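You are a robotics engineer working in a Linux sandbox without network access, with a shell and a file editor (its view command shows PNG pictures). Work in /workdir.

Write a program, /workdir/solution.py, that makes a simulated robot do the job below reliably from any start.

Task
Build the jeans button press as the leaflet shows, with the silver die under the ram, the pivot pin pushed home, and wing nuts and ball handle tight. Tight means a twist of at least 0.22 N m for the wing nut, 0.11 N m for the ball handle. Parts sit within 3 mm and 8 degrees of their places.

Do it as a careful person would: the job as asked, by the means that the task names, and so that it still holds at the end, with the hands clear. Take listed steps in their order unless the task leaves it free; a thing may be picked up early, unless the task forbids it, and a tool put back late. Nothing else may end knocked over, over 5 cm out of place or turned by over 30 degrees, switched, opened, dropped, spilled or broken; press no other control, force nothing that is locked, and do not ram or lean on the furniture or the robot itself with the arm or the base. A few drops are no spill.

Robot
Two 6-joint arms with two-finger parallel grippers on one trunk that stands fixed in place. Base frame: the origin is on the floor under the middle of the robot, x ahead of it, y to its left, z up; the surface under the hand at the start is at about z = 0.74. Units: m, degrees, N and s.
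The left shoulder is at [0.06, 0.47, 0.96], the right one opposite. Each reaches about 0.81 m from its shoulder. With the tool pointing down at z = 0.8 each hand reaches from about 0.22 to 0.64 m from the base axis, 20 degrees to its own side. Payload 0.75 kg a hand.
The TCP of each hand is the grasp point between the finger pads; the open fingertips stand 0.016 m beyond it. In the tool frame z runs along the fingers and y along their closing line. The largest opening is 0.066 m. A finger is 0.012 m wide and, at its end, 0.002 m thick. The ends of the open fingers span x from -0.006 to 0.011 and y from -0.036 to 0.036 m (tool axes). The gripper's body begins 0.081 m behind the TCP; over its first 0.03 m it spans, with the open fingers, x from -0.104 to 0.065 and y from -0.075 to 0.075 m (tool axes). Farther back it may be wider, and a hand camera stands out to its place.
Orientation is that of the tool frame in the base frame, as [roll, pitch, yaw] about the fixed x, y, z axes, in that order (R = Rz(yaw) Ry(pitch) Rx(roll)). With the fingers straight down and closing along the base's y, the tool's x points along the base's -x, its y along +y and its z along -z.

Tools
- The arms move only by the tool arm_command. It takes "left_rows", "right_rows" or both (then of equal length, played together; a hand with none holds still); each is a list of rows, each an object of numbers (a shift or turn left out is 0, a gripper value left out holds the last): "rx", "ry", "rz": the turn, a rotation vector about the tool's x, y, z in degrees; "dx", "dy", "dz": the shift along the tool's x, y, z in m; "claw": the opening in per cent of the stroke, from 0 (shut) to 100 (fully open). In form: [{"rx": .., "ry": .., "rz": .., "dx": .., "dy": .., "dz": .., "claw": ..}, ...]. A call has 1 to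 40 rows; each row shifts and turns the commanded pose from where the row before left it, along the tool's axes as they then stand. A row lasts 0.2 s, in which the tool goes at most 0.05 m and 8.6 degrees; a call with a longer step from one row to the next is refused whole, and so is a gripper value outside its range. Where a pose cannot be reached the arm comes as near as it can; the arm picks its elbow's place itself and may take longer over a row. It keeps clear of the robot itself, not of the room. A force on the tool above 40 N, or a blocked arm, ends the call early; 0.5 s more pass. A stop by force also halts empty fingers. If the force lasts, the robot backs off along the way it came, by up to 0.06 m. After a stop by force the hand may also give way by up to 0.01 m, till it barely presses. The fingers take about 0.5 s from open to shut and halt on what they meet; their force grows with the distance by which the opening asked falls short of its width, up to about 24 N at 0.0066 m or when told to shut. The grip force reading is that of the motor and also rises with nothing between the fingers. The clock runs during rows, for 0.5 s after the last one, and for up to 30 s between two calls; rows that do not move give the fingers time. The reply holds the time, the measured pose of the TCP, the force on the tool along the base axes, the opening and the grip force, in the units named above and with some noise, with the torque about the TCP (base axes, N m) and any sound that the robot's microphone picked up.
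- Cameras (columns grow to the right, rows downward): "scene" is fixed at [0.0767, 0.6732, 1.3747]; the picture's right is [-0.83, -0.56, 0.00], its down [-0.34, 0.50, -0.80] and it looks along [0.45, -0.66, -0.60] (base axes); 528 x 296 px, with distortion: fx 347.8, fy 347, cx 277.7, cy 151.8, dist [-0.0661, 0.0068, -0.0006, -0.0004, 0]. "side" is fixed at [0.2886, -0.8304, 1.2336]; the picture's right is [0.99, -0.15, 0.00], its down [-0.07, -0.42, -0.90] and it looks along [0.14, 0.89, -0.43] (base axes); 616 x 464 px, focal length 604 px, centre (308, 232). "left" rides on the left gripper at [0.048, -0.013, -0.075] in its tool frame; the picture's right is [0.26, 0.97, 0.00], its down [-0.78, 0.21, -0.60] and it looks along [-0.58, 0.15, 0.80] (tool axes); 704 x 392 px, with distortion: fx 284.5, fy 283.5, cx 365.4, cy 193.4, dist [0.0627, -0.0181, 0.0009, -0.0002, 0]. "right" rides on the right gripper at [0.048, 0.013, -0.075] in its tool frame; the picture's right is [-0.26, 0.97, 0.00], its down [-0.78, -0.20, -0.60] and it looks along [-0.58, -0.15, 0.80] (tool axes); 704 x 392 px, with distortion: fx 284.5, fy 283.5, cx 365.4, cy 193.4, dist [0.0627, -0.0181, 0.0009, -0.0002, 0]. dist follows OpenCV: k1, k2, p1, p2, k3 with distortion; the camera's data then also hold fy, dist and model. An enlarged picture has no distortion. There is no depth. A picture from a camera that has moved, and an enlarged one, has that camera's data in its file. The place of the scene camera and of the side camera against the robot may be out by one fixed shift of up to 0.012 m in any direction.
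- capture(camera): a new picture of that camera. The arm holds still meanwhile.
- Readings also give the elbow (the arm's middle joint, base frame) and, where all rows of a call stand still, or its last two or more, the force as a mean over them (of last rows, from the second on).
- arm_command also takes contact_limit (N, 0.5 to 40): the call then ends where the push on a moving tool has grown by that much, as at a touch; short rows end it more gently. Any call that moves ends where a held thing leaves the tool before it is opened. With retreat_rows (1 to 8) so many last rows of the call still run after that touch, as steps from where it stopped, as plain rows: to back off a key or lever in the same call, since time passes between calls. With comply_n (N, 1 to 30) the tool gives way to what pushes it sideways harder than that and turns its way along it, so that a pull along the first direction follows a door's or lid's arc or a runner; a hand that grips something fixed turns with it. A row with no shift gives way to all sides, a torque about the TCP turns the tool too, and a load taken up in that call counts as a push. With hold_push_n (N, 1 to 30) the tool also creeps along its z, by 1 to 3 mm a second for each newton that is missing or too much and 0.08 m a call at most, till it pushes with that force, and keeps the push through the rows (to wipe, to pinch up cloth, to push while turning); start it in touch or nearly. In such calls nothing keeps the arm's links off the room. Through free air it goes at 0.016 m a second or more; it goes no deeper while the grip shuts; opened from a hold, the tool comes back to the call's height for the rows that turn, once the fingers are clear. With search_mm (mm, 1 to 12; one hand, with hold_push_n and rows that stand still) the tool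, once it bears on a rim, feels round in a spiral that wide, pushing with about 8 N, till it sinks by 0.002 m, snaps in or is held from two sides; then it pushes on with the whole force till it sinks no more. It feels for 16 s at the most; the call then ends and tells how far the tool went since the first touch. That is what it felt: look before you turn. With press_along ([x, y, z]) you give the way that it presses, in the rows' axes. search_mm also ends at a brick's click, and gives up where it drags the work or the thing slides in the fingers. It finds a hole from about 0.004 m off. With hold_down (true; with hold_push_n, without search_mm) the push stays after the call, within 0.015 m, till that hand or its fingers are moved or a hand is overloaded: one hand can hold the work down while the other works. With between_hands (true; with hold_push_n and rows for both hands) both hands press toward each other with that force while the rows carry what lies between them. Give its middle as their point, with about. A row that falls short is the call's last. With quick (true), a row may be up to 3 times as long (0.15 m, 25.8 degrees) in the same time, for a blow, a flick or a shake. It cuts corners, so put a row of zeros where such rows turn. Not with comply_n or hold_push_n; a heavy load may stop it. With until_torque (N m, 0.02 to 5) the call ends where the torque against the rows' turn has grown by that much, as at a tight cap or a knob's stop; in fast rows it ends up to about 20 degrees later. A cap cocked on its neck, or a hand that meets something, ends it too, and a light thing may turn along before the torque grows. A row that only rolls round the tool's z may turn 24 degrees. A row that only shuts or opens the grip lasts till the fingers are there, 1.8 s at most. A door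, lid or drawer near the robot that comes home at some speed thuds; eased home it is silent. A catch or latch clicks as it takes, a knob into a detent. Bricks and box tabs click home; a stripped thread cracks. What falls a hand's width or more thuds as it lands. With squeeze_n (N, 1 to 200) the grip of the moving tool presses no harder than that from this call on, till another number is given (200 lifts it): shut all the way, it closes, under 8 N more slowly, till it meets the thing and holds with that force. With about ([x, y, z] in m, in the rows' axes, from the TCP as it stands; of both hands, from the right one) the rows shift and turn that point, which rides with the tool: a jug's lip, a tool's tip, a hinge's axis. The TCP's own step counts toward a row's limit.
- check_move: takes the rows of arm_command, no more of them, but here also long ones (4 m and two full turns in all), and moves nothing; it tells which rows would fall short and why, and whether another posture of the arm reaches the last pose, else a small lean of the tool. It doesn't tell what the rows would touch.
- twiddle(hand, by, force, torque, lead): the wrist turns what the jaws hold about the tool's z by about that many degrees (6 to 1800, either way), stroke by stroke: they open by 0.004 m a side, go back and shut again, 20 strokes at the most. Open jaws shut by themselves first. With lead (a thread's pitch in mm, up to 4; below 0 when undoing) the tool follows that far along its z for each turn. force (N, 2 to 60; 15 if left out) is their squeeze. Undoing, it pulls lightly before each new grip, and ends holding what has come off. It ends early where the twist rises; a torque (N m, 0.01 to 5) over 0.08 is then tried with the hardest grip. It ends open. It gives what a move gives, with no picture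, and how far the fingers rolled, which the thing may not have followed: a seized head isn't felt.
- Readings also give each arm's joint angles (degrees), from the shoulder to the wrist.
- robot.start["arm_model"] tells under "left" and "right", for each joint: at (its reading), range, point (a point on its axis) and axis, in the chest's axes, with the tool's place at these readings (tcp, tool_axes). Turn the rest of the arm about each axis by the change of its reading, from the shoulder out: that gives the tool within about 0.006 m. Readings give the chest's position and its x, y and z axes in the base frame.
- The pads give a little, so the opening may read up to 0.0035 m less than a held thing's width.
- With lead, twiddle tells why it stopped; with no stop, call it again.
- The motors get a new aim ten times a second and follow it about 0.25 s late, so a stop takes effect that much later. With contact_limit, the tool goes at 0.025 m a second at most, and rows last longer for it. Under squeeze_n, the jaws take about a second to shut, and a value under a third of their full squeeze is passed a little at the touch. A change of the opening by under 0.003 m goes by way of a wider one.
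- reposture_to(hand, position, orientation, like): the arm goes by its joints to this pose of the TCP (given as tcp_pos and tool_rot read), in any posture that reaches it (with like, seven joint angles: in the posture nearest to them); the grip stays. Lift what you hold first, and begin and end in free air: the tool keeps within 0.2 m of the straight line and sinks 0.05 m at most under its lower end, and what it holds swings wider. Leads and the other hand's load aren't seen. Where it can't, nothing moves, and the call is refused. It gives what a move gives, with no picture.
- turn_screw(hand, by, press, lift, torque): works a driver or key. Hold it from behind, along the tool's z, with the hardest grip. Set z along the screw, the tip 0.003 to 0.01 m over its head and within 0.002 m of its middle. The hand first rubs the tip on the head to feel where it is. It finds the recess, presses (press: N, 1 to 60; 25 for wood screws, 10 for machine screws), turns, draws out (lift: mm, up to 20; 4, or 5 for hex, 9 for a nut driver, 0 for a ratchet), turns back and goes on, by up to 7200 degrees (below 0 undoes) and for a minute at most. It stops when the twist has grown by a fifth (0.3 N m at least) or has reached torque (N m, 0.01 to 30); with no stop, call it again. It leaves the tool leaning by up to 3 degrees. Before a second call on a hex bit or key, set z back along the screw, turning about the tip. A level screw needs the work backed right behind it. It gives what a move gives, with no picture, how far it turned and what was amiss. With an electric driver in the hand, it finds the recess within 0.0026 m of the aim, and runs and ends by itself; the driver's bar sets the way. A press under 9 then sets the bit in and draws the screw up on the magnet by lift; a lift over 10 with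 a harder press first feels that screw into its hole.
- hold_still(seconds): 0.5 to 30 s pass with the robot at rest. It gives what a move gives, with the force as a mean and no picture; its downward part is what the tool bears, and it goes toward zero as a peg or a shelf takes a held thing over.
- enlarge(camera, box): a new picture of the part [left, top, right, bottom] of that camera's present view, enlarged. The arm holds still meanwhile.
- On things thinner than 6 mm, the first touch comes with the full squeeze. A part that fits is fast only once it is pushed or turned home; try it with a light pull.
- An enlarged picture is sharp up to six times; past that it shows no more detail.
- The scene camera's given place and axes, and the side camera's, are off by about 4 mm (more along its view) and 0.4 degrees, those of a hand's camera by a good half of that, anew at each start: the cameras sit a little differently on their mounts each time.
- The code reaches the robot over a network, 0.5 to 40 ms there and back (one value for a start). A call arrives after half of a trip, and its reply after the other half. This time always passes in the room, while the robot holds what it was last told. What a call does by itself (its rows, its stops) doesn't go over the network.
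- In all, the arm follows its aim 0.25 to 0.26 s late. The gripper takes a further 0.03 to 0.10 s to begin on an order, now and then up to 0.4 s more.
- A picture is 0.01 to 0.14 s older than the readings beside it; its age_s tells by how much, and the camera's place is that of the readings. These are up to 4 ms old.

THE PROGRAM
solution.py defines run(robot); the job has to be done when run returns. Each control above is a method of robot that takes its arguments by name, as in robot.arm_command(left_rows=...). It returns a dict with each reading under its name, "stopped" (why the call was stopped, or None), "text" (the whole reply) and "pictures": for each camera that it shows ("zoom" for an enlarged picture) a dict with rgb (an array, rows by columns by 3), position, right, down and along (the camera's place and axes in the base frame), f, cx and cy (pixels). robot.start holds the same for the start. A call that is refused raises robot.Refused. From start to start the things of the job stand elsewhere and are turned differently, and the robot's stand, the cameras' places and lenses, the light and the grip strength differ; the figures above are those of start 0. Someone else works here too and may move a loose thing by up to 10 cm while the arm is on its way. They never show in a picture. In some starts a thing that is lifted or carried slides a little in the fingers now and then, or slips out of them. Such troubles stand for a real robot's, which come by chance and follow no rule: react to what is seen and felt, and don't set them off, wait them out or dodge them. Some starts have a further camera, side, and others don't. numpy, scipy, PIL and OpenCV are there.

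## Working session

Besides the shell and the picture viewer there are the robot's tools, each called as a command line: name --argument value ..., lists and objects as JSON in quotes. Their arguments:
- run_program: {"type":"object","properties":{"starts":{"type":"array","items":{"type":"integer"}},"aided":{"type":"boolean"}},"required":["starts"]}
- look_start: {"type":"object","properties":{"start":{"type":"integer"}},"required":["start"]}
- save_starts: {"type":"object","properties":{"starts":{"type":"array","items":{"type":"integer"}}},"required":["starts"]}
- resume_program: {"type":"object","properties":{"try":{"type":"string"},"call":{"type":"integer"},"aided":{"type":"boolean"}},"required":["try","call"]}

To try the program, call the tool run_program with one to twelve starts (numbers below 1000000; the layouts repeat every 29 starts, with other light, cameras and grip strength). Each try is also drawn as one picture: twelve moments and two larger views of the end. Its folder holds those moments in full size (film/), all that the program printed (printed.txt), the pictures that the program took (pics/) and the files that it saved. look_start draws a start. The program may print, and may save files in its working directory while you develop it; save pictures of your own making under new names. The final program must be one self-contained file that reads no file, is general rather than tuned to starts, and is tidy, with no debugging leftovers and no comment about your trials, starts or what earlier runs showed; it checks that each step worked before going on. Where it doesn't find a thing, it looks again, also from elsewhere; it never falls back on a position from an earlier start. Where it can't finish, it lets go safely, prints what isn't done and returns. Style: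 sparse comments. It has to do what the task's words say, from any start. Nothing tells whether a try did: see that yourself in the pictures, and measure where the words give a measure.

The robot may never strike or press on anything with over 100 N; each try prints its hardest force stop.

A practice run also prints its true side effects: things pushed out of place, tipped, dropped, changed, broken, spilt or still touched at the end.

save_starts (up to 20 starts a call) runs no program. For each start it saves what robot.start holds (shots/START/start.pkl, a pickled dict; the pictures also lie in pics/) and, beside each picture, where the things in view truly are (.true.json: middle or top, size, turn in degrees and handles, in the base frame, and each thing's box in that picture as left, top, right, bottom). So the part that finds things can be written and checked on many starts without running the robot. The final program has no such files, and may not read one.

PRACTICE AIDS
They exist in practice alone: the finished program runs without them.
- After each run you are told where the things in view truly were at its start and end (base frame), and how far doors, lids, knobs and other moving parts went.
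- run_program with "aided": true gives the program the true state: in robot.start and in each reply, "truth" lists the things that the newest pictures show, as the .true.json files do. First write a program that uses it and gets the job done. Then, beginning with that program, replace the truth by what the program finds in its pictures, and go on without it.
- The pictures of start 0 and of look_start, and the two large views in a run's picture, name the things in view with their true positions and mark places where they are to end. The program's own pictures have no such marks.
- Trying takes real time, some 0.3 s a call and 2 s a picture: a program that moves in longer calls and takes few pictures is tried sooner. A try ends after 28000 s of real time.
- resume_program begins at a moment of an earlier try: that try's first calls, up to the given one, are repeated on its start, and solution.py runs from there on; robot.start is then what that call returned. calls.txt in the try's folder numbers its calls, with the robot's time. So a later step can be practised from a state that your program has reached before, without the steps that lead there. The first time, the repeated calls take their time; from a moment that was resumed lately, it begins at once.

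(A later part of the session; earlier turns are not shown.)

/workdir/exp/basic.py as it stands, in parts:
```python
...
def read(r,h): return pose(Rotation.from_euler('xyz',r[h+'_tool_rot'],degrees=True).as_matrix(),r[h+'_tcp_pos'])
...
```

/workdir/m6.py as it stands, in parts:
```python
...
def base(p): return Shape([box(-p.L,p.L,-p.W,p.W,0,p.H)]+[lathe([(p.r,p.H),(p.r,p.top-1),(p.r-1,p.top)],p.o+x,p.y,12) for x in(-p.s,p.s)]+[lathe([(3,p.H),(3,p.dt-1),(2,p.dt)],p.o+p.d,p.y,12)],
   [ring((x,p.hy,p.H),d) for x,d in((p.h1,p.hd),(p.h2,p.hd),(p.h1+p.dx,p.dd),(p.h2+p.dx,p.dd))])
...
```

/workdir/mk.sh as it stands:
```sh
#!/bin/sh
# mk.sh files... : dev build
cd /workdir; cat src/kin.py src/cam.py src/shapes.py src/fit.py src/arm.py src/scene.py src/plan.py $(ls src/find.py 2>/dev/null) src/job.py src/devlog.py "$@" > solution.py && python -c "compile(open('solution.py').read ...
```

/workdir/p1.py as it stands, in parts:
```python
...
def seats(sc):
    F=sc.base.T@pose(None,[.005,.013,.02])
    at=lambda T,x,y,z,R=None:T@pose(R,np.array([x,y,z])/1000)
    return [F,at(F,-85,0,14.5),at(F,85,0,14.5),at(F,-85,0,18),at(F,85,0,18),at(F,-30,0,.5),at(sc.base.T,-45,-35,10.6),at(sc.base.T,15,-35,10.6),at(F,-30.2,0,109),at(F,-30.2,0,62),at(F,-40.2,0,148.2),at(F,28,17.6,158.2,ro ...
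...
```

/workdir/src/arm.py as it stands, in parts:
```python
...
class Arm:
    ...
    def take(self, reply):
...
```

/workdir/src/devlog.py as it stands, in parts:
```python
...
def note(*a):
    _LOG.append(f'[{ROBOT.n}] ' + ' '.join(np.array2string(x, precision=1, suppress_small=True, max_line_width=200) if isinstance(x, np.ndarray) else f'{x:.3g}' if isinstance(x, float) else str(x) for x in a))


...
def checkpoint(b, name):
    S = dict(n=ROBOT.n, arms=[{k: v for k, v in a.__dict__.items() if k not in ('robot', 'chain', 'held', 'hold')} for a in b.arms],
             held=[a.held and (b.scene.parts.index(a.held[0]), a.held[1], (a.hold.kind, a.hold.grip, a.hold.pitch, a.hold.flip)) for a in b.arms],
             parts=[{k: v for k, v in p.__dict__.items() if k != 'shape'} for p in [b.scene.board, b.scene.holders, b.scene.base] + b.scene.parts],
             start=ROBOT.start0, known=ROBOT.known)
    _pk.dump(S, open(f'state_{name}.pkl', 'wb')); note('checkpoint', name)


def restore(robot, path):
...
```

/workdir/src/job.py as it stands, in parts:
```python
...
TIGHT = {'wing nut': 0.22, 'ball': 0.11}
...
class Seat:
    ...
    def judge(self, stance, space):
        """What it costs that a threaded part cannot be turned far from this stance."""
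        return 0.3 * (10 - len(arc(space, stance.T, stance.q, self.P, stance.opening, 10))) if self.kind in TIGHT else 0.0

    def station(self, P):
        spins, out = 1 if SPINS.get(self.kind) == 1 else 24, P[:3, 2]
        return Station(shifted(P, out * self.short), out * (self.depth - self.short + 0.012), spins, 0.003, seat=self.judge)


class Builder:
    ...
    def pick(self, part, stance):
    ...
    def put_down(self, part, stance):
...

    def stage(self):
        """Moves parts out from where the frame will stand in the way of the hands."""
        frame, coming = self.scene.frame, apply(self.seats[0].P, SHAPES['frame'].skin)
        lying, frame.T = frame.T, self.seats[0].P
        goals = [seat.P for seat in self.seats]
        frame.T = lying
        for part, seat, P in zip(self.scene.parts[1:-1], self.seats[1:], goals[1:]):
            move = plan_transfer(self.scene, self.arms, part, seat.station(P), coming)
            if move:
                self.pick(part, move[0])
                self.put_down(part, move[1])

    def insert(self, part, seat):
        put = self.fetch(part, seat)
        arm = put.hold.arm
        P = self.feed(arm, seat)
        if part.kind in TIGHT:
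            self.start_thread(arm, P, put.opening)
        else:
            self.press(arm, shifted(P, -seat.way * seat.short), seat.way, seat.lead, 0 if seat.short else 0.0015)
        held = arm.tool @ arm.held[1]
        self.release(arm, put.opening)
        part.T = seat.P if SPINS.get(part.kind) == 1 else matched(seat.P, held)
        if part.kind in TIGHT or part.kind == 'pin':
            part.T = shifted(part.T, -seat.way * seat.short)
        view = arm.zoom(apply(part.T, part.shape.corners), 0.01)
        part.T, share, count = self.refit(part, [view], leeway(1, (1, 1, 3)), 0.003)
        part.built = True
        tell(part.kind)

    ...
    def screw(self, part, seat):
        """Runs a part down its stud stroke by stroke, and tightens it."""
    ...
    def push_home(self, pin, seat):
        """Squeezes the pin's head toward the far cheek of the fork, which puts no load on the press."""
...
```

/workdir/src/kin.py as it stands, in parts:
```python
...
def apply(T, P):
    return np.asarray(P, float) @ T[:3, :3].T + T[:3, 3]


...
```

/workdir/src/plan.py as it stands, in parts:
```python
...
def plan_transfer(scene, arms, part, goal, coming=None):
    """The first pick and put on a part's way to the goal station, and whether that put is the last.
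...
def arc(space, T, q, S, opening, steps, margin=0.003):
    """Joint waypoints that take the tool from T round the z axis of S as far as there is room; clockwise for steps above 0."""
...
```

```bash
cd /workdir && cat src/devlog.py exp/aided.py exp/e13.py; cat tools.py
```

```text
import pickle as _pk, time as _tm, traceback as _tb
_LOG = []


def note(*a):
    _LOG.append(f'[{ROBOT.n}] ' + ' '.join(np.array2string(x, precision=1, suppress_small=True, max_line_width=200) if isinstance(x, np.ndarray) else f'{x:.3g}' if isinstance(x, float) else str(x) for x in a))


_STASH = []


def stash(**k):
    _STASH.append(dict(k, n=ROBOT.n))


_seen0 = Arm._seen
def _seen1(self, picture):
    v = _seen0(self, picture); v.n = ROBOT.n
    return v
Arm._seen = _seen1

NAMES = {'press base': 'base', 'press frame': 'frame', 'button die': 'silver die', 'rivet die': 'brass die', 'eyelet die': 'black die', 'return spring': 'spring', 'press ram': 'ram', 'press lever': 'lever', 'pivot pin': 'pin', 'ball handle': 'ball', 'washer': 'washer', 'wing nut': 'wing nut'}


def tell(*kinds):
    """true places relative to the base, in the frame's axes (mm)"""
    b = ROBOT.known.get('press base')
    if not b: return
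    for t in ROBOT.truth or []:
        if NAMES.get(t['name']) in kinds:
            d = (np.array(t['centre']) - b['centre']) * 1e3
            d = rot_z(-np.radians(b['yaw'])) @ d - (5, 13, 1)
            note('   TRUE', NAMES[t['name']], d, 'yaw', t['yaw'] - b['yaw'], 'tilt', t.get('tilt'), '| base', np.array(b['centre']) * 1e3, b['yaw'])


def checkpoint(b, name):
    S = dict(n=ROBOT.n, arms=[{k: v for k, v in a.__dict__.items() if k not in ('robot', 'chain', 'held', 'hold')} for a in b.arms],
             held=[a.held and (b.scene.parts.index(a.held[0]), a.held[1], (a.hold.kind, a.hold.grip, a.hold.pitch, a.hold.flip)) for a in b.arms],
             parts=[{k: v for k, v in p.__dict__.items() if k != 'shape'} for p in [b.scene.board, b.scene.holders, b.scene.base] + b.scene.parts],
             start=ROBOT.start0, known=ROBOT.known)
    _pk.dump(S, open(f'state_{name}.pkl', 'wb')); note('checkpoint', name)


def restore(robot, path):
    S = _pk.load(open(path, 'rb')); now = robot.start
    robot.start = robot.start0 = S['start']; robot.known = S['known']; robot.n = S['n']
    b = Builder(robot)
    for a, d, h in zip(b.arms, S['arms'], S['held']):
        a.__dict__.update(d); a.held = h and (b.scene.parts[h[0]], h[1]); a.hold = h and Hold(a, *h[2])
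    for p, d in zip([b.scene.board, b.scene.holders, b.scene.base] + b.scene.parts, S['parts']): p.__dict__.update(d)
    return b


class Logged:
    def __init__(self, robot):
        self._r = robot; self.start = self.start0 = robot.start; self.Refused = robot.Refused; self.log = []; self.n = 0
        self.log.append((0, 'start', {}, self._slim(robot.start))); self.truth = robot.start.get('truth'); self.clock = 0
        self.known = {t['name']: t for t in self.truth or []}; self.all = list(self.truth or []); self.last = None
    def _slim(self, r):
        o = {k: v for k, v in r.items() if k != 'pictures'}
        o['pictures'] = {k: {a: b for a, b in p.items() if a != 'rgb'} for k, p in r.get('pictures', {}).items()}
        return o
    def __getattr__(self, name):
        f = getattr(self._r, name)
        def call(**kw):
            r = f(**kw)
            self.n += 1
            self.log.append((self.n, name, kw, self._slim(r)))
            if 'truth' in r and r.get('pictures'):
                self.truth = r['truth']; self.known.update({t['name']: t for t in self.truth}); self.all += self.truth
            self.clock = r.get('clock', self.clock)
            if 'left_force' in r: self.last = r
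            extra = [l for l in r['text'].split('\n') if l and not l.startswith(('clock', 'left_', 'right_', 'chest', 'left j', 'right j', 'truth'))] if 'clock' in r else []
            if extra or r.get('stopped'): note('   >>', name, r.get('stopped'), ' | '.join(extra)[:400])
            return r
        return call
    def save(self):
        _pk.dump(self.log, open('log.pkl', 'wb')); _pk.dump(_STASH, open('stash.pkl', 'wb')); open('notes.txt', 'w').write('\n'.join(_LOG) + '\n')


def run(robot):
    global ROBOT
    ROBOT = Logged(robot)
    try: main(ROBOT)
    except Exception: note(_tb.format_exc()); print(_tb.format_exc()[-600:])
    finally:
        note('cpu', _tm.process_time(), 'clock', ROBOT.clock); ROBOT.save()


def survey_pose(arm, x, y, spin):
    point = np.array([x, y, BOARD_Z])
    for slant, yaw, distance in itertools.product((12, 20, 28, 36, 44), (0, 15, 30), (0.31, 0.35, 0.39)):
        T = arm.facing(point, distance, -yaw * DEG * arm.sign, slant * DEG, spin * DEG * arm.sign)
        q = arm.ik(T, reach=0.58)
        if q is not None and T[2, 3] > 0.97:
            return q


def setup(robot):
    b = Builder(robot); sc = b.scene
    for arm in b.arms:
        arm.resync()
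        arm.drive([b.parking(arm)]); arm.parked = True
    c = np.array(robot.known['press base']['centre'])
    cw = np.array([round((c[0] + .013) / .02) * .02 - .013, round(c[1] / .02) * .02, BOARD_Z]); off = (cw - c) * (1, 1, 0)
    seen_views = []
    for arm in b.arms:
        views = []
        for x, y, spin in [(-.14, .22, 0), (.1, .2, 0), (.0, .0, 0), (-.14, 0, 0), (-.08, .05, 100), (-.03, .15, -110)]:
            q = survey_pose(arm, c[0] + x, c[1] + y * arm.sign, spin)
            if q is None: continue
            arm.drive([q], pace=0.045, rest=True)
            views += [arm.look(), arm.enlarged([176, 0, 528, 196])]
        arm.drive([b.parking(arm)], pace=0.045)
        for v in views: arm.sight(v)
        arm.gauge_lens(views); arm.calibrate()
        views = [arm.locate(v) for v in views[1::2]]
        best = max((fit_shape(views, SHAPES['base'], pose(rot_z(-np.pi / 2), cw + [i * .02, j * .02, 0]), leeway([5, 5, 3], [.1, .1, 3]), 0.003, count=150)[1], i, j) for i in (-1, 0, 1) for j in (-1, 0, 1))
        arm.errors[12:14] -= np.array(best[1:]) * .02
        seen_views += [arm.locate(v) for v in views]
        note(arm.side, len(arm.sightings), best, np.degrees(arm.errors[:6]), arm.errors[9:] * 1e3)
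    sc.base.T = pose(rot_z(-np.pi / 2), cw); sc.board.T = sc.holders.T = pose(None, cw + (.003, 0, 0))
    seen = []
    for t in robot.all[::-1]:
        k = NAMES.get(t['name'])
        if not k or k == 'base' or any(u['name'] == t['name'] and np.linalg.norm(np.subtract(u['centre'], t['centre'])) < .01 for u in seen): continue
        seen.append(t)
        p = [p for p in sc.parts if p.kind == k and p.T is None][0]
        way = min(RESTS[k], key=lambda w: abs(max(np.abs(w)) - t['tilt'])) if k != 'pin' else (90, 0)
        p.T = sc.rest(k, way, np.radians(t['yaw']), t['centre'] + off)
        if k == 'washer': p.T[2, 3] += .008
        if k == 'frame' and t['tilt']: p.T = fit_shape(seen_views, p.shape, shifted(p.T, (0, 0, t['centre'][2] - p.centre[2])), leeway((2, 2, 2), (4, 4, 2)), .008, count=400)[0]
    for a in (1, 3):
        if all(p.T is not None for p in sc.parts[a:a + 2]): sc.parts[a:a + 2] = sorted(sc.parts[a:a + 2], key=lambda p: -p.T[1, 3])
    note('missing', [p.kind for p in sc.parts if p.T is None])
    return b


def main(robot):
    b = setup(robot); sc = b.scene
    checkpoint(b, 'survey')
    y = round(robot.known['press base']['centre'][1], 2)
    order = [0, 1, 2] if y in (-0.02, 0.08) else [0, 5, 6, 7, 8, 9, 10]
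    for k in order:
        note('=====', sc.parts[k].kind)
        b.insert(sc.parts[k], b.seats[k])
        checkpoint(b, str(k))
import pickle,glob,json,sys,os
import numpy as np
from PIL import Image
def lib(*names,**consts):
    g=dict(consts)
    for n in names: exec(compile(open(n).read(),n,'exec'),g)
    g.update(consts)
    return g
def load_run(d):
    log=pickle.load(open(d+'/log.pkl','rb'))
    files=sorted([f for f in glob.glob(d+'/pics/*.png') if not os.path.basename(f).startswith('000')],key=lambda f:int(os.path.basename(f).split('_')[0]))
    files=files[len(files)-sum(len(e[3]['pictures']) for e in log[1:]):]
    out=[];k=0;last=log[0][3]
    for n,name,kw,r in log[1:]:
        if 'left_tcp_pos' in r: last=r
        for cam,p in r['pictures'].items():
            p=dict(p); p['file']=files[k]; k+=1
            out.append(dict(n=n,cam=kw.get('camera',cam),zoom=cam=='zoom',pic=p,state=last))
    return log,out
def rgb(p):
    p=dict(p); p['rgb']=np.array(Image.open(p['file']).convert('RGB')); return p

class Fake:
    def __init__(self,start): self.start=start
def survey_views(g,d,upto=10**9):
    """arms and views of a run, with q of each picture"""
    log,out=load_run(d)
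    start=dict(log[0][3]); start['pictures']={k:rgb(dict(p,file=f'{d}/pics/000_{k}.png')) for k,p in start['pictures'].items()}
    arms={s:g['Arm'](Fake(start),s) for s in ('left','right')}
    views=[]
    for o in out:
        if o['cam'] not in arms or o['n']>upto: continue
        a=arms[o['cam']]; a.take(o['state']); v=a._seen(rgb(o['pic'])); v.zoomed=o['zoom']; v.n=o['n']; views.append(v)
    truth={}
    for e in log:
        for t in e[3].get('truth',[]): truth.setdefault((t['name'],tuple(t['centre'])),t)
    return arms,views,list(truth.values()),start

def calibrated(g,s):
    c=pickle.load(open('tmp/cal9.pkl','rb'))[s]
    arms,views,truth,start=survey_views(g,f'runs/009_start{s}')
    for a in arms.values(): a.errors=c['errors'][a.side].copy(); a.calibrated=True
    for v in views:
        v.T=v.arm.camera(v.q,v.told); v.blockers=[(v.fingers,v.arm.fk(v.q),0.0005)]
    seen=[]
    for t in truth:
        t=dict(t); t['centre']=np.array(t['centre'])+c['off']
        if not any(u['name']==t['name'] and np.linalg.norm(u['centre']-t['centre'])<.01 for u in seen): seen.append(t)
    return arms,views,seen,c['base'],start
```

```bash
cd /workdir && cat p1.py && ls exp && cat exp/e19.py 2>/dev/null | head -40; ls runs | tail -30
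```

```text
from tools import *
import time
g=lib('src/kin.py','src/cam.py','src/shapes.py','src/fit.py','src/arm.py','src/scene.py','src/plan.py',note=lambda *a:None); globals().update(g)
NAMES={'press frame':'frame','button die':'silver die','rivet die':'brass die','eyelet die':'black die','return spring':'spring','press ram':'ram','press lever':'lever','pivot pin':'pin','ball handle':'ball','washer':'washer','wing nut':'wing nut'}
def layout(s):
    start=pickle.load(open(f'shots/{s}/start.pkl','rb'))
    seen=[]
    for f in glob.glob(f'shots/{s}/**/*.true.json',recursive=True):
        d=json.load(open(f)); d=d if isinstance(d,list) else d.get('things',d)
        for t in d:
            if not any(u['name']==t['name'] and u['centre']==t['centre'] for u in seen): seen.append(t)
    sc=Scene(); b=[t for t in seen if t['name']=='press base'][0]['centre']
    sc.base.T=pose(rot_z(-np.pi/2),[b[0],b[1],BOARD_Z]); sc.board.T=sc.holders.T=pose(None,[b[0]+.003,b[1],BOARD_Z])
    for t in seen:
        k=NAMES.get(t['name'])
        if not k: continue
        p=[p for p in sc.parts if p.kind==k and p.T is None][0]
        way=min(RESTS[k],key=lambda w:abs(max(np.abs(w))-t['tilt'])) if k!='pin' else (90,0)
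        p.T=sc.rest(k,way,np.radians(t['yaw']),t['centre'])
        if k=='washer': p.T[2,3]+=.008
    for k,p in enumerate(sc.parts[1:3]):
        if p.T is None: p.T=pose(None,[b[0]-.157,b[1]+.045+.05*k,.754])
    return sc,[Arm(Fake(start),x) for x in ('left','right')]
def seats(sc):
    F=sc.base.T@pose(None,[.005,.013,.02])
    at=lambda T,x,y,z,R=None:T@pose(R,np.array([x,y,z])/1000)
    return [F,at(F,-85,0,14.5),at(F,85,0,14.5),at(F,-85,0,18),at(F,85,0,18),at(F,-30,0,.5),at(sc.base.T,-45,-35,10.6),at(sc.base.T,15,-35,10.6),at(F,-30.2,0,109),at(F,-30.2,0,62),at(F,-40.2,0,148.2),at(F,28,17.6,158.2,rot([np.pi/2,0,0])),at(F,-112.2,0,163)]
def goal(p,S):
    rise={'frame':.03,'ram':.085,'silver die':.018,'lever':.033,'pin':.04}.get(p.kind,.02)
    return Station(S,S[:3,2]*rise,1 if p.kind in('frame','lever') else 24,.003,seat=lambda *a:0)
def say(p,pick):
    h=pick.hold; sk=np.degrees(np.arccos(np.clip(pick.P[:3,2]@p.T[:3,2],-1,1))), np.degrees(angle_between(pick.P,p.T))
    return f'{h.arm.side[0]}{GRIPS[p.kind].index(h.grip)}:{round(h.pitch/DEG)}{"+" if h.flip>0 else "-"}'+(f'(sk{sk[0]:.0f},{sk[1]:.0f})' if p.kind=='lever' and sk[1]>1 else '')
if __name__=='__main__':
  for s in map(int,sys.argv[1:]):
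    sc,arms=layout(s); t=time.time(); line=[]
    if s==7: sc.parts[2].T=shifted(sc.parts[1].T,(0,-.05,0))
    for a in (1,3):
        if all(p.T is not None for p in sc.parts[a:a+2]): sc.parts[a:a+2]=sorted(sc.parts[a:a+2],key=lambda p:-p.T[1,3])
    SS=seats(sc)
    for k,(p,S) in list(enumerate(zip(sc.parts,SS)))[1:]:
        if p.T is None: continue
        r=plan_transfer(sc,arms,p,goal(p,S),np.vstack([apply(T,o.shape.skin) for o,T in list(zip(sc.parts,SS))[:k]]))
        if r: line.append('STAGE '+p.kind[:5]+':'+say(p,r[0])); p.T=r[1].P
    for p,S in zip(sc.parts,SS):
        if p.T is None: line.append(p.kind+':?'); continue
        txt=p.kind[:3]+':'
        for leg in range(4):
            try: pick,put,last=plan_transfer(sc,arms,p,goal(p,S))
            except Setback: txt+='NONE'; break
            txt+=say(p,pick)
            p.T=put.P
            if last: break
        if leg or 'NONE' in txt or 'sk' in txt: line.append(txt)
        p.T=S if p.kind not in('washer','wing nut') else shifted(S,[0,0,-.005])
    print(s,' '.join(line),round(time.time()-t,1),flush=True)
aided.py
basic.py
e1.py
e10.py
e11.py
e12.py
e13.py
e14.py
e15.py
e16.py
e17.py
e18.py
e2.py
e20.py
e21.py
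e22.py
e23.py
e3.py
e4.py
e5.py
e6.py
e7.py
e8.py
e9.py
t20.py
015_start2
016_start0
016_start13
016_start2
016_start3
017_start13
018_start0
019_start0
019_start13
020_start0
020_start1
020_start17
020_start18
020_start7
020_start9
021_start0
021_start13
021_start2
021_start7
022_start0
023_start0
023_start13
023_start2
023_start7
024_start7
025_start2
026_start7
027_start2
028_start7
029_start2
```

```bash
cd /workdir && python - <<'E'
import re
s=open('src/job.py').read()
s=s.replace("arc(space, stance.T, stance.q, self.P, stance.opening, 10)","arc(space, stance.T, stance.q, stance.P, stance.opening, 10)")
a=s.index("    def stage(self):"); b=s.index("    def insert(self, part, seat):")
s=s[:a]+'''    def stage(self):
        """Moves parts out from where the press will stand in the way of the hands."""
        goals = {self.scene.base: self.scene.base.T}
        for part, seat in zip(self.scene.parts, self.seats):
            P = goals[seat.target] @ seat.local
            if len(goals) > 1 and part.T is not None:
                coming = np.vstack([apply(T, other.shape.skin) for other, T in goals.items()][1:])
                move = plan_transfer(self.scene, self.arms, part, seat.station(P), coming)
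                if move:
                    note('=== staging', part.kind)
                    self.pick(part, move[0])
                    self.put_down(part, move[1])
            goals[part] = P

'''+s[b:]
open('src/job.py','w').write(s)
E
cat > exp/e24.py <<'E'


def mount(b, k):
    part, seat = b.scene.parts[k], b.seats[k]
    note('=====', part.kind, ROBOT.clock)
    b.insert(part, seat)
    checkpoint(b, f'{k}in')
    if part.kind in TIGHT: b.screw(part, seat)
    if part.kind == 'pin': b.push_home(part, seat)
    checkpoint(b, str(k))


def main(robot):
    now = robot.start
    path, order = ('023_start7/state_2', [3]) if now['clock'] < 330 else ('029_start2/state_pinched', [12])
    b = restore(robot, '/workdir/runs/' + path + '.pkl')
    for a in b.arms: a.take(now)
    for k in order: mount(b, k)
E
./mk.sh exp/e24.py; grep -E "^ *209|^ *208" runs/023_start7/calls.txt; grep -E "^ *483" runs/029_start2/calls.txt; tail -5 runs/029_start2/notes.txt; grep checkpoint runs/029_start2/notes.txt
```

```text
208 249.0 s arm_command
209 249.1 s enlarge
483 571.7 s enlarge
[483]    TRUE frame [-1.  0. 85.] yaw 0 tilt 0 | base [479.  30. 765.] -90
[483]    TRUE lever [-40.  -1. 158.] yaw 1 tilt 0 | base [479.  30. 765.] -90
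[483]    TRUE pin [ 28.  -8. 158.] yaw 2 tilt 92 | base [479.  30. 765.] -90
[483] checkpoint pinched
[483] cpu 1.45 clock 572
[483] checkpoint pinched
```

resume_program --try "runs/029_start2" --call 483 --aided true

```text
start 2: the program ran to its end; ended at 834 s after 173 calls; force stops 0; side effects: press knob is still touched; picture: runs/030_start2/film.png
truly, at the start (base frame, m): press frame middle [0.593, -0.29, 0.831], turned 164.0 degrees; washer middle [0.322, 0.125, 0.755], turned -90.0 degrees; washer middle [0.322, 0.075, 0.755], turned -90.0 degrees; button die middle [0.504, 0.226, 0.759], turned 164.0 degrees; rivet die middle [0.329, 0.285, 0.759], turned -59.0 degrees; eyelet die middle [0.278, 0.059, 0.759], turned 173.0 degrees; return spring middle [0.565, 0.152, 0.759], turned -71.0 degrees; press ram middle [0.57, -0.096, 0.789], turned 41.0 degrees; press lever middle [0.384, 0.028, 0.756], turned -90.0 degrees; pivot pin middle [0.378, -0.16, 0.754], turned -90.0 degrees; wing nut middle [0.351, 0.209, 0.755], turned 70.0 degrees; wing nut middle [0.306, -0.248, 0.755], turned 68.0 degrees; ball handle middle [0.317, -0.303, 0.763], turned -42.0 degrees; press base middle [0.479, 0.03, 0.765], turned -90.0 degrees; grey project board middle [0.482, 0.03, 0.758], turned -90.0 degrees
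truly, at the end (base frame, m): press frame middle [0.492, 0.026, 0.851], turned -90.0 degrees; washer middle [0.322, 0.125, 0.755], turned -90.0 degrees; washer middle [0.322, 0.075, 0.755], turned -90.0 degrees; button die middle [0.491, 0.055, 0.779], turned -91.0 degrees; rivet die middle [0.444, 0.075, 0.769], turned 165.0 degrees; eyelet die middle [0.444, 0.016, 0.769], turned 59.0 degrees; return spring middle [0.492, 0.056, 0.889], turned -87.0 degrees; press ram middle [0.492, 0.056, 0.871], turned -33.0 degrees; press lever middle [0.492, 0.066, 0.924], turned -90.0 degrees; pivot pin middle [0.484, -0.003, 0.924], turned -87.0 degrees; wing nut middle [0.351, 0.209, 0.755], turned 70.0 degrees; wing nut middle [0.306, -0.248, 0.755], turned 68.0 degrees; ball handle middle [0.492, 0.137, 0.944], turned 148.0 degrees; press base middle [0.479, 0.03, 0.765], turned -90.0 degrees; grey project board middle [0.482, 0.03, 0.758], turned -90.0 degrees; button press leaflet middle [0.813, 0.014, 0.873], turned -92.0 degrees
~~~~^^^^^^^
  File "solution.py", line 1938, in main
    for k in order: mount(b, k)
                    ~~~~~^^^^^^
  File "solution.py", line 1928, in mount
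    if part.kind in TIGHT: b.screw(part, seat)
                           ~~~~~~~^^^^^^^^^^^^
  File "solution.py", line 1770, in screw
    note('  stroke', count, 'firm' * firm, 'from', (orbit.high - start) / DEG, 'by', (start - spin) / DEG, 'width', width * 1e3, arm.width * 1e3, 'twist %.2f' % twist, 'friction %.2f' % friction,
                            ~~~~~~~^~~~~~
TypeError: can't multiply sequence by non-int of type 'numpy.bool'
```

resume_program --try "runs/023_start7" --call 209 --aided true

```text
start 7: the program ran to its end; ended at 355 s after 62 calls; force stops 0; side effects: press nut0 is still touched; picture: runs/031_start7/film.png
truly, at the start (base frame, m): press frame middle [0.475, -0.242, 0.831], turned 151.0 degrees; washer middle [0.272, 0.175, 0.755], turned -90.0 degrees; button die middle [0.46, 0.243, 0.759], turned -143.0 degrees; rivet die middle [0.289, 0.383, 0.759], turned 171.0 degrees; eyelet die middle [0.559, 0.313, 0.759], turned 77.0 degrees; return spring middle [0.605, 0.268, 0.759], turned -88.0 degrees; press ram middle [0.577, 0.11, 0.789], turned 12.0 degrees; press lever middle [0.458, -0.071, 0.756], turned -178.0 degrees; pivot pin middle [0.328, -0.11, 0.754], turned -90.0 degrees; wing nut middle [0.362, 0.244, 0.755], turned -54.0 degrees; wing nut middle [0.568, -0.008, 0.755], turned 127.0 degrees; ball handle middle [0.314, -0.31, 0.757], turned 38.0 degrees; press base middle [0.429, 0.08, 0.765], turned -90.0 degrees; grey project board middle [0.432, 0.08, 0.758], turned -90.0 degrees; button press leaflet middle [0.773, 0.079, 0.873], turned -94.0 degrees
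truly, at the end (base frame, m): press frame middle [0.442, 0.075, 0.851], turned -89.0 degrees; washer middle [0.441, 0.16, 0.777], turned 60.0 degrees; button die middle [0.46, 0.243, 0.759], turned -143.0 degrees; rivet die middle [0.289, 0.383, 0.759], turned 171.0 degrees; eyelet die middle [0.559, 0.313, 0.759], turned 77.0 degrees; return spring middle [0.605, 0.268, 0.759], turned -88.0 degrees; press ram middle [0.577, 0.11, 0.789], turned 12.0 degrees; press lever middle [0.458, -0.071, 0.756], turned -178.0 degrees; pivot pin middle [0.328, -0.11, 0.754], turned -90.0 degrees; wing nut middle [0.441, 0.16, 0.792], turned 22.0 degrees; wing nut middle [0.568, -0.008, 0.755], turned 127.0 degrees; ball handle middle [0.314, -0.31, 0.757], turned 38.0 degrees; grey project board middle [0.432, 0.08, 0.758], turned -90.0 degrees; press base middle [0.429, 0.08, 0.765], turned -89.0 degrees; button press leaflet middle [0.773, 0.079, 0.873], turned -94.0 degrees
~~~~^^^^^^^
  File "solution.py", line 1938, in main
    for k in order: mount(b, k)
                    ~~~~~^^^^^^
  File "solution.py", line 1928, in mount
    if part.kind in TIGHT: b.screw(part, seat)
                           ~~~~~~~^^^^^^^^^^^^
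  File "solution.py", line 1770, in screw
    note('  stroke', count, 'firm' * firm, 'from', (orbit.high - start) / DEG, 'by', (start - spin) / DEG, 'width', width * 1e3, arm.width * 1e3, 'twist %.2f' % twist, 'friction %.2f' % friction,
                            ~~~~~~~^~~~~~
TypeError: can't multiply sequence by non-int of type 'numpy.bool'
```

```bash
cd /workdir; ls runs | tail -3; for d in $(ls runs | tail -2); do echo "## $d"; cut -c1-220 runs/$d/notes.txt | head -150; done
```

```text
029_start2
030_start2
031_start7
## 030_start2
[483] ===== ball 0
[483] plan ball right ((0, 0, 20.6), (0, 1, 0)) 60 -1 3.9 True
[483] go right 1 [   9.6   46.1   94.8   28.9   91.5 -157.6]
[487]   fit ball [1.4 1.7 0.5] [-0.   0.   2.2] 0.572 226
[488]    reach [0.5 0.4 0.7]
[489]    reach [ 0.8  0.1 -0.7]
[490]    reach [0.9 0.3 0.3]
[494]   width 29.7 of 31.4 off [ 0.4  0.6 -0.2]
[496]   gauge ball [-2.2 -0.4  1.6] [-0.1  1.2  0.3] 0.465 111
[496] go right 4 [ 49.   55.1  37.2  38.6  37.2 -48.1]
[498]   gauge ball [-0.5 -0.1  1.6] [ 0.4  0.1 -0.9] 0.506 111
[500]   aim [-0.  0.  0.] [-0. -0. -0.] 0 0
[500]   aim lever [-0.1  3.2 -1.2] [ 0.3  3.2 -0.8] 0.644 735
[526]   probe 0.6/10.2 1.3/10.8T 1.0/6.5T 0.8/6.1 1.6/6.9T 0.6/6.3 0.6/6.2 0.8/5.9T 1.0/5.7T 0.2/5.1 0.2/4.0 0.1/4.0 0.3/4.0 0.8/1.2 0.8/0.9 0.7/1.3 0.4/0.2 0.6/0.1 0.5/-0.1 0.7/-0.4W 1.0/-0.3W 2.1/0.1W 2.8/-0.9W 1.6/0.4
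[529]   gauge ball [-0.2 -0.1  0.5] [ 0.  -1.7 -0. ] 0.533 111
[531]   aim [-0.  0.  0.] [ 0.  0. -0.] 0 0
[531]   aim lever [ 0.2 -0.2  0.1] [ 0.2 -0.  -0.1] 0.664 737
[556]   probe 1.8/10.7T 1.1/13.3 1.4/12.0 1.4/10.0T 1.3/7.7T 1.5/5.3T 0.3/8.9 1.6/10.1T 0.5/6.6 0.4/1.6 0.4/1.3 0.1/-0.2 0.9/0.3 0.9/0.1 1.3/-0.7 2.0/-1.2 2.0/-1.2 2.0/-1.2 2.0/-1.1W 1.4/-0.3W 1.4/0.1W 1.4/0.1W 1.5/0.4W 
[559]   gauge ball [ 0.1 -0.   0.1] [-0.1 -1.7  0.1] 0.514 111
[561]   aim [-0.  0.  0.] [ 0.  0. -0.] 0 0
[561]   aim lever [ 0.7 -0.1  0.2] [ 0.   0.  -0.3] 0.698 724
[583]   probe 1.7/10.9T 0.8/12.2 0.8/12.1 1.0/9.2 0.7/9.6 0.4/7.0 0.6/7.3 0.8/7.4 1.1/6.9T 0.5/1.9 0.2/0.6 0.9/0.0 1.0/-0.7 1.0/-0.7 1.1/-0.9 1.5/-1.0W 1.5/-1.3W 2.9/-0.9W 1.3/-1.5W 2.4/-1.9W 3.3/-2.4W 3.1/-2.9 met [-0.7
[583]   start thread 36
[585]   let go [-0.6  0.6  0.1]
[587]   fit ball [-0.2 -1.6 -1.2] [-0.9 -0.2  1.4] 0.501 227
[587]    TRUE ball [-111.   -4.  179.] yaw -62 tilt 0 | base [479.  30. 765.] -90
[587] checkpoint 12in
[587] orbit left 24 -1 174 0.717
[587] go right 1 [-19.1 -34.8 123.2  -1.8  90.1  -2.1]
[588] go left 1 [-44.4  52.8  20.8  19.3 111.1 -85.4]
[592]   aim [-0.  0.  0.] [-0.  0. -0.] 0 0
[592]   aim lever [-4.6  2.1 -2.9] [-1.3 -4.4  1. ] 0.546 447
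[593]   watch [-0.2 -6.5  0.6] off [-0.3 -6.3  9. ] spin -6.3 0.716 172 1
[594]    reach [1.  0.3 3.3]
[595]    reach [ 0.8 -0.7 -1.2]
[596]    reach [-0.2 -0.8 -0.6]
[605]   stroke 0  from 0 by 174 width 29.8 29.8 twist 0.08 friction 0.08 miss [-0.2 -0.7  0.3]
[607]   watch [ 3.8  0.8 -0.5] off [ 3.5 -5.5  8.5] spin 2.59 0.625 179 1
[607]    TRUE ball [-111.   -1.  179.] yaw 125 tilt 0 | base [479.  30. 765.] -90
[611]   stroke 1  from 0 by 174 width 29.8 29.8 twist 0.11 friction 0.08 miss [ 1.  -0.8  1.2]
[613]   watch [ 1.6  1.  -0.5] off [ 5.  -4.6  7.9] spin 2.05 0.632 181 1
[613]    TRUE ball [-112.    1.  179.] yaw -49 tilt 0 | base [479.  30. 765.] -90
[617]   stroke 2  from 0 by 174 width 29.8 29.8 twist 0.15 friction 0.08 miss [2.  0.5 0.4]
[619]   watch [ 0.5  0.1 -0.4] off [ 5.5 -4.5  7.5] spin -1.53 0.612 176 1
[619]    TRUE ball [-112.    1.  178.] yaw 138 tilt 0 | base [479.  30. 765.] -90
[623]   stroke 3  from 0 by 174 width 29.8 30 twist 0.23 friction 0.10 miss [2.5 0.6 0.7]
[625]   watch [ 0.3  0.5 -0.6] off [ 5.8 -3.9  7. ] spin 1.69 0.63 177 1
[625]    TRUE ball [-112.    1.  178.] yaw -35 tilt 0 | base [479.  30. 765.] -90
[656]   twists 0.05 0.06 0.06 0.02 0.02 0.04 0.04 0.08 0.05 0.02 0.11 0.06 0.09 0.08 0.06 0.07 0.10 0.08 0.08 0.10 0.06 0.04 0.02 0.04 0.07 0.06 0.03 0.06 0.03
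[656] Traceback (most recent call last):
  File "solution.py", line 1917, in run
    try: main(ROBOT)
         ~~~~^^^^^^^
  File "solution.py", line 1938, in main
    for k in order: mount(b, k)
                    ~~~~~^^^^^^
  File "solution.py", line 1928, in mount
    if part.kind in TIGHT: b.screw(part, seat)
                           ~~~~~~~^^^^^^^^^^^^
  File "solution.py", line 1770, in screw
    note('  stroke', count, 'firm' * firm, 'from', (orbit.high - start) / DEG, 'by', (start - spin) / DEG, 'width', width * 1e3, arm.width * 1e3, 'twist %.2f' % twist, 'friction %.2f' % friction,
                            ~~~~~~~^~~~~~
TypeError: can't multiply sequence by non-int of type 'numpy.bool'

[656] cpu 14.9 clock 834
## 031_start7
[209] ===== wing nut 0
[209] plan wing nut left ((0, 0, 12.5), (1, 0, 0)) 20 1 0.113 True
[209] go left 4 [-25.   27.5 105.4 -20.4  58.6 -49.1]
[213]   fit wing nut [ 0.1 -0.2 -0. ] [-0.   0.1 -0.2] 0.778 240
[214]    reach [0.6 0.  0.9]
[215]    reach [ 0.4 -1.6 -0.7]
[216]    reach [ 0.8  0.2 -1. ]
[218]   width 32.8 of 33.6 off [-0.1  0.4  0.7]
[220]   gauge wing nut [-0.1 -0.2  0.1] [0.  0.8 0.1] 0.736 3
[220] go left 1 [ -35.8   27.1  103.5  -15.1   31.1 -145.2]
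[222]   gauge wing nut [ 0.1 -0.1 -0.2] [-0.1 -0.5 -0.4] 0.728 3
[224]   aim [ 1.4 -0.1  3. ] [ 0.7 -0.3 -0.3] 0.796 518
[224]   aim base [ 0.2  0.2 -0.3] [-0.1  0.2  0.1] 0.935 486
[243]   probe 2.9/10.5T 1.1/10.0 1.4/9.8T 1.0/8.4 0.2/6.9 0.2/5.5 0.1/3.4 0.3/2.3 0.5/0.5 0.6/-1.2 0.6/-1.2 0.7/-1.3 0.6/-1.4W 0.8/-1.3W 0.9/-1.3W 0.5/-1.3W 0.8/-1.5W 0.8/-1.5W 0.8/-1.5 met [ 0.6 -0.1  0. ] turn [-0.2 -1
[243]   start thread 90
[245]   let go [-0. -0.  0.]
[247]   fit wing nut [-0.3 -0.3 -0.4] [-0.1  1.1 -0.3] 0.662 236
[247]    TRUE wing nut [-84.8   0.4  27. ] yaw 30 tilt 0 | base [430.  80. 765.] -89
[247]    TRUE wing nut [ 85.4 123.4 -11. ] yaw 216 tilt 0 | base [430.  80. 765.] -89
[247] checkpoint 3in
[247] orbit left 24 -1 156 1.35
[247] go left 1 [-39.7  21.6 109.7   2.3  24.2  -3.2]
[251]   aim [-2.6  1.1 -0.6] [-0.4 -0.4  0. ] 0.494 534
[251]   aim base [ 0.2 -0.2  0. ] [0.  0.1 0.1] 0.801 570
[252]   watch [ 1.6 -0.3  0.6] off [ 1.5 -0.3  5.7] spin 0.0884 0.648 200 1
[253]    reach [ 0.8 -1.3  0.8]
[254]    reach [0.  0.6 0.6]
[255]    reach [ 0.7 -0.2  0.5]
[263]   stroke 0  from 27.2 by 129 width 12.7 12.5 twist 0.08 friction 0.08 miss [-1.7  0.1 -0.1]
[265]   watch [ 1.4 -0.4  0.1] off [ 2.9 -0.7  5.8] spin 4.09 0.703 191 1
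[265]    TRUE wing nut [-84.8   0.4  27. ] yaw 265 tilt 0 | base [429.  80. 765.] -89
[265]    TRUE wing nut [ 85.4 124.4 -11. ] yaw 216 tilt 0 | base [429.  80. 765.] -89
[271] Traceback (most recent call last):
  File "solution.py", line 1917, in run
    try: main(ROBOT)
         ~~~~^^^^^^^
  File "solution.py", line 1938, in main
    for k in order: mount(b, k)
                    ~~~~~^^^^^^
  File "solution.py", line 1928, in mount
    if part.kind in TIGHT: b.screw(part, seat)
                           ~~~~~~~^^^^^^^^^^^^
  File "solution.py", line 1770, in screw
    note('  stroke', count, 'firm' * firm, 'from', (orbit.high - start) / DEG, 'by', (start - spin) / DEG, 'width', width * 1e3, arm.width * 1e3, 'twist %.2f' % twist, 'friction %.2f' % friction,
                            ~~~~~~~^~~~~~
TypeError: can't multiply sequence by non-int of type 'numpy.bool'

[271] cpu 2.49 clock 355
```

```bash
cd /workdir && ls runs/030_start2/pics | head -40 | tr '\n' ' '; cat rf.py | head -50; cat mont.py
```

```text
530_zoom.json 530_zoom.png 534_zoom.json 534_zoom.png 544_zoom.json 544_zoom.png 546_zoom.json 546_zoom.png 547_right.json 547_right.png 548_zoom.json 548_zoom.png 578_zoom.json 578_zoom.png 579_right.json 579_right.png 580_zoom.json 580_zoom.png 609_zoom.json 609_zoom.png 610_right.json 610_right.png 611_zoom.json 611_zoom.png 637_zoom.json 637_zoom.png 642_left.json 642_left.png 643_zoom.json 643_zoom.png 644_zoom.json 644_zoom.png 658_zoom.json 658_zoom.png 665_zoom.json 665_zoom.png 672_zoom.json 672_zoom.png 678_zoom.json 678_zoom.png """rf.py run:n kind [prior mm deg] : refit stash entry with the present shapes and overlay"""
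from tools import *
import cv2
g=lib('src/kin.py','src/cam.py','src/shapes.py','src/fit.py'); globals().update(g)
tiles=[]
kind=sys.argv[1]
for spec in sys.argv[2:]:
    run,ns=spec.split(':'); d='runs/'+run
    log,out=load_run(d); S=pickle.load(open(d+'/stash.pkl','rb'))
    for n in map(int,ns.split(',')):
        o=[o for o in out if o['n']==n][0]; v=View(rgb(o['pic'])); im=v.rgb.copy()
        s,T=[(s,T) for s in S for T,m in s.get('views',[]) if m==n and s['kind']==kind][-1]
        v.T=T
        P,share,c=fit_shape([v],SHAPES[kind],s['T0'],leeway(1.5,4),0.003)
        print(n,share,c,(P[:3,3]-s['T0'][:3,3])*1e3,np.degrees(rotvec(P[:3,:3]@s['T0'][:3,:3].T)))
        _,px,_=edge_points(v,SHAPES[kind],P,[],500)
        for p in px: cv2.circle(im,(int(p[0]*16),int(p[1]*16)),10,(255,0,0),-1,cv2.LINE_AA,4)
        tiles.append(cv2.resize(im,(704,392)))
while len(tiles)%2 and len(tiles)>1: tiles.append(tiles[0]*0)
Image.fromarray(np.vstack([np.hstack(tiles[i:i+2]) for i in range(0,len(tiles),2)])).save('tmp/ov.png')
import sys
from PIL import Image
def mont(files,out,cols=2,scale=1.0):
    ims=[Image.open(f).convert('RGB') for f in files]
    ims=[i.resize((int(i.width*scale),int(i.height*scale)),Image.LANCZOS) for i in ims]
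    w=max(i.width for i in ims);h=max(i.height for i in ims)
    rows=(len(ims)+cols-1)//cols
    M=Image.new('RGB',(w*cols,h*rows))
    for k,i in enumerate(ims): M.paste(i,((k%cols)*w,(k//cols)*h))
    M.save(out)
if __name__=='__main__':
    mont(sys.argv[4:],sys.argv[1],int(sys.argv[2]),float(sys.argv[3]))
```

```bash
cd /workdir && P=runs/030_start2/pics; python mont.py tmp/m.png 2 0.9 $P/546_zoom.png $P/547_right.png $P/548_zoom.png $P/642_left.png $P/643_zoom.png $P/644_zoom.png
```

```text
(no output)
```

View /workdir/tmp/m.png

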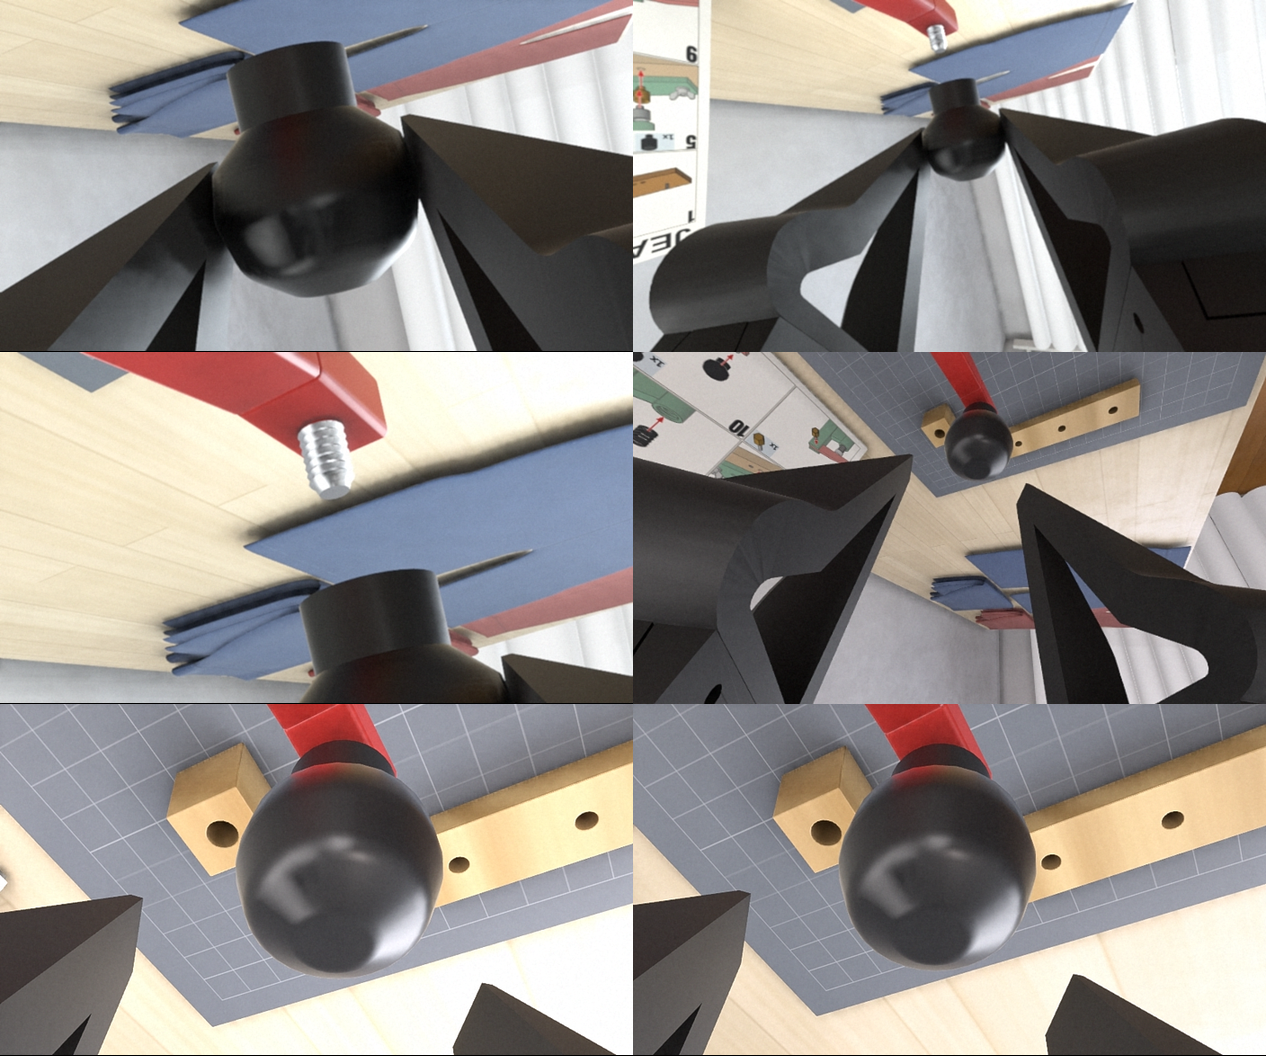

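```bash
cd /workdir && python rf.py ball 030_start2:498,496,593,487
```

```text
498 0.45015698017568706 230 [-1.19717339 -2.90902953 -0.72550417] [-6.26919117  3.55863716  1.19100646]
496 0.45960059139844317 232 [ 1.10578494 -0.4512915   0.75383865] [-3.55456336 -5.72932172  0.94857932]
593 0.6950610487178008 158 [ 0.7812846  -1.86983809  0.84812279] [12.66581397 -1.65769653 -0.14609652]
487 0.5118364963353723 230 [0.15926765 2.68193998 0.73533818] [-0.83218889 -2.4325164   4.8581555 ]
```

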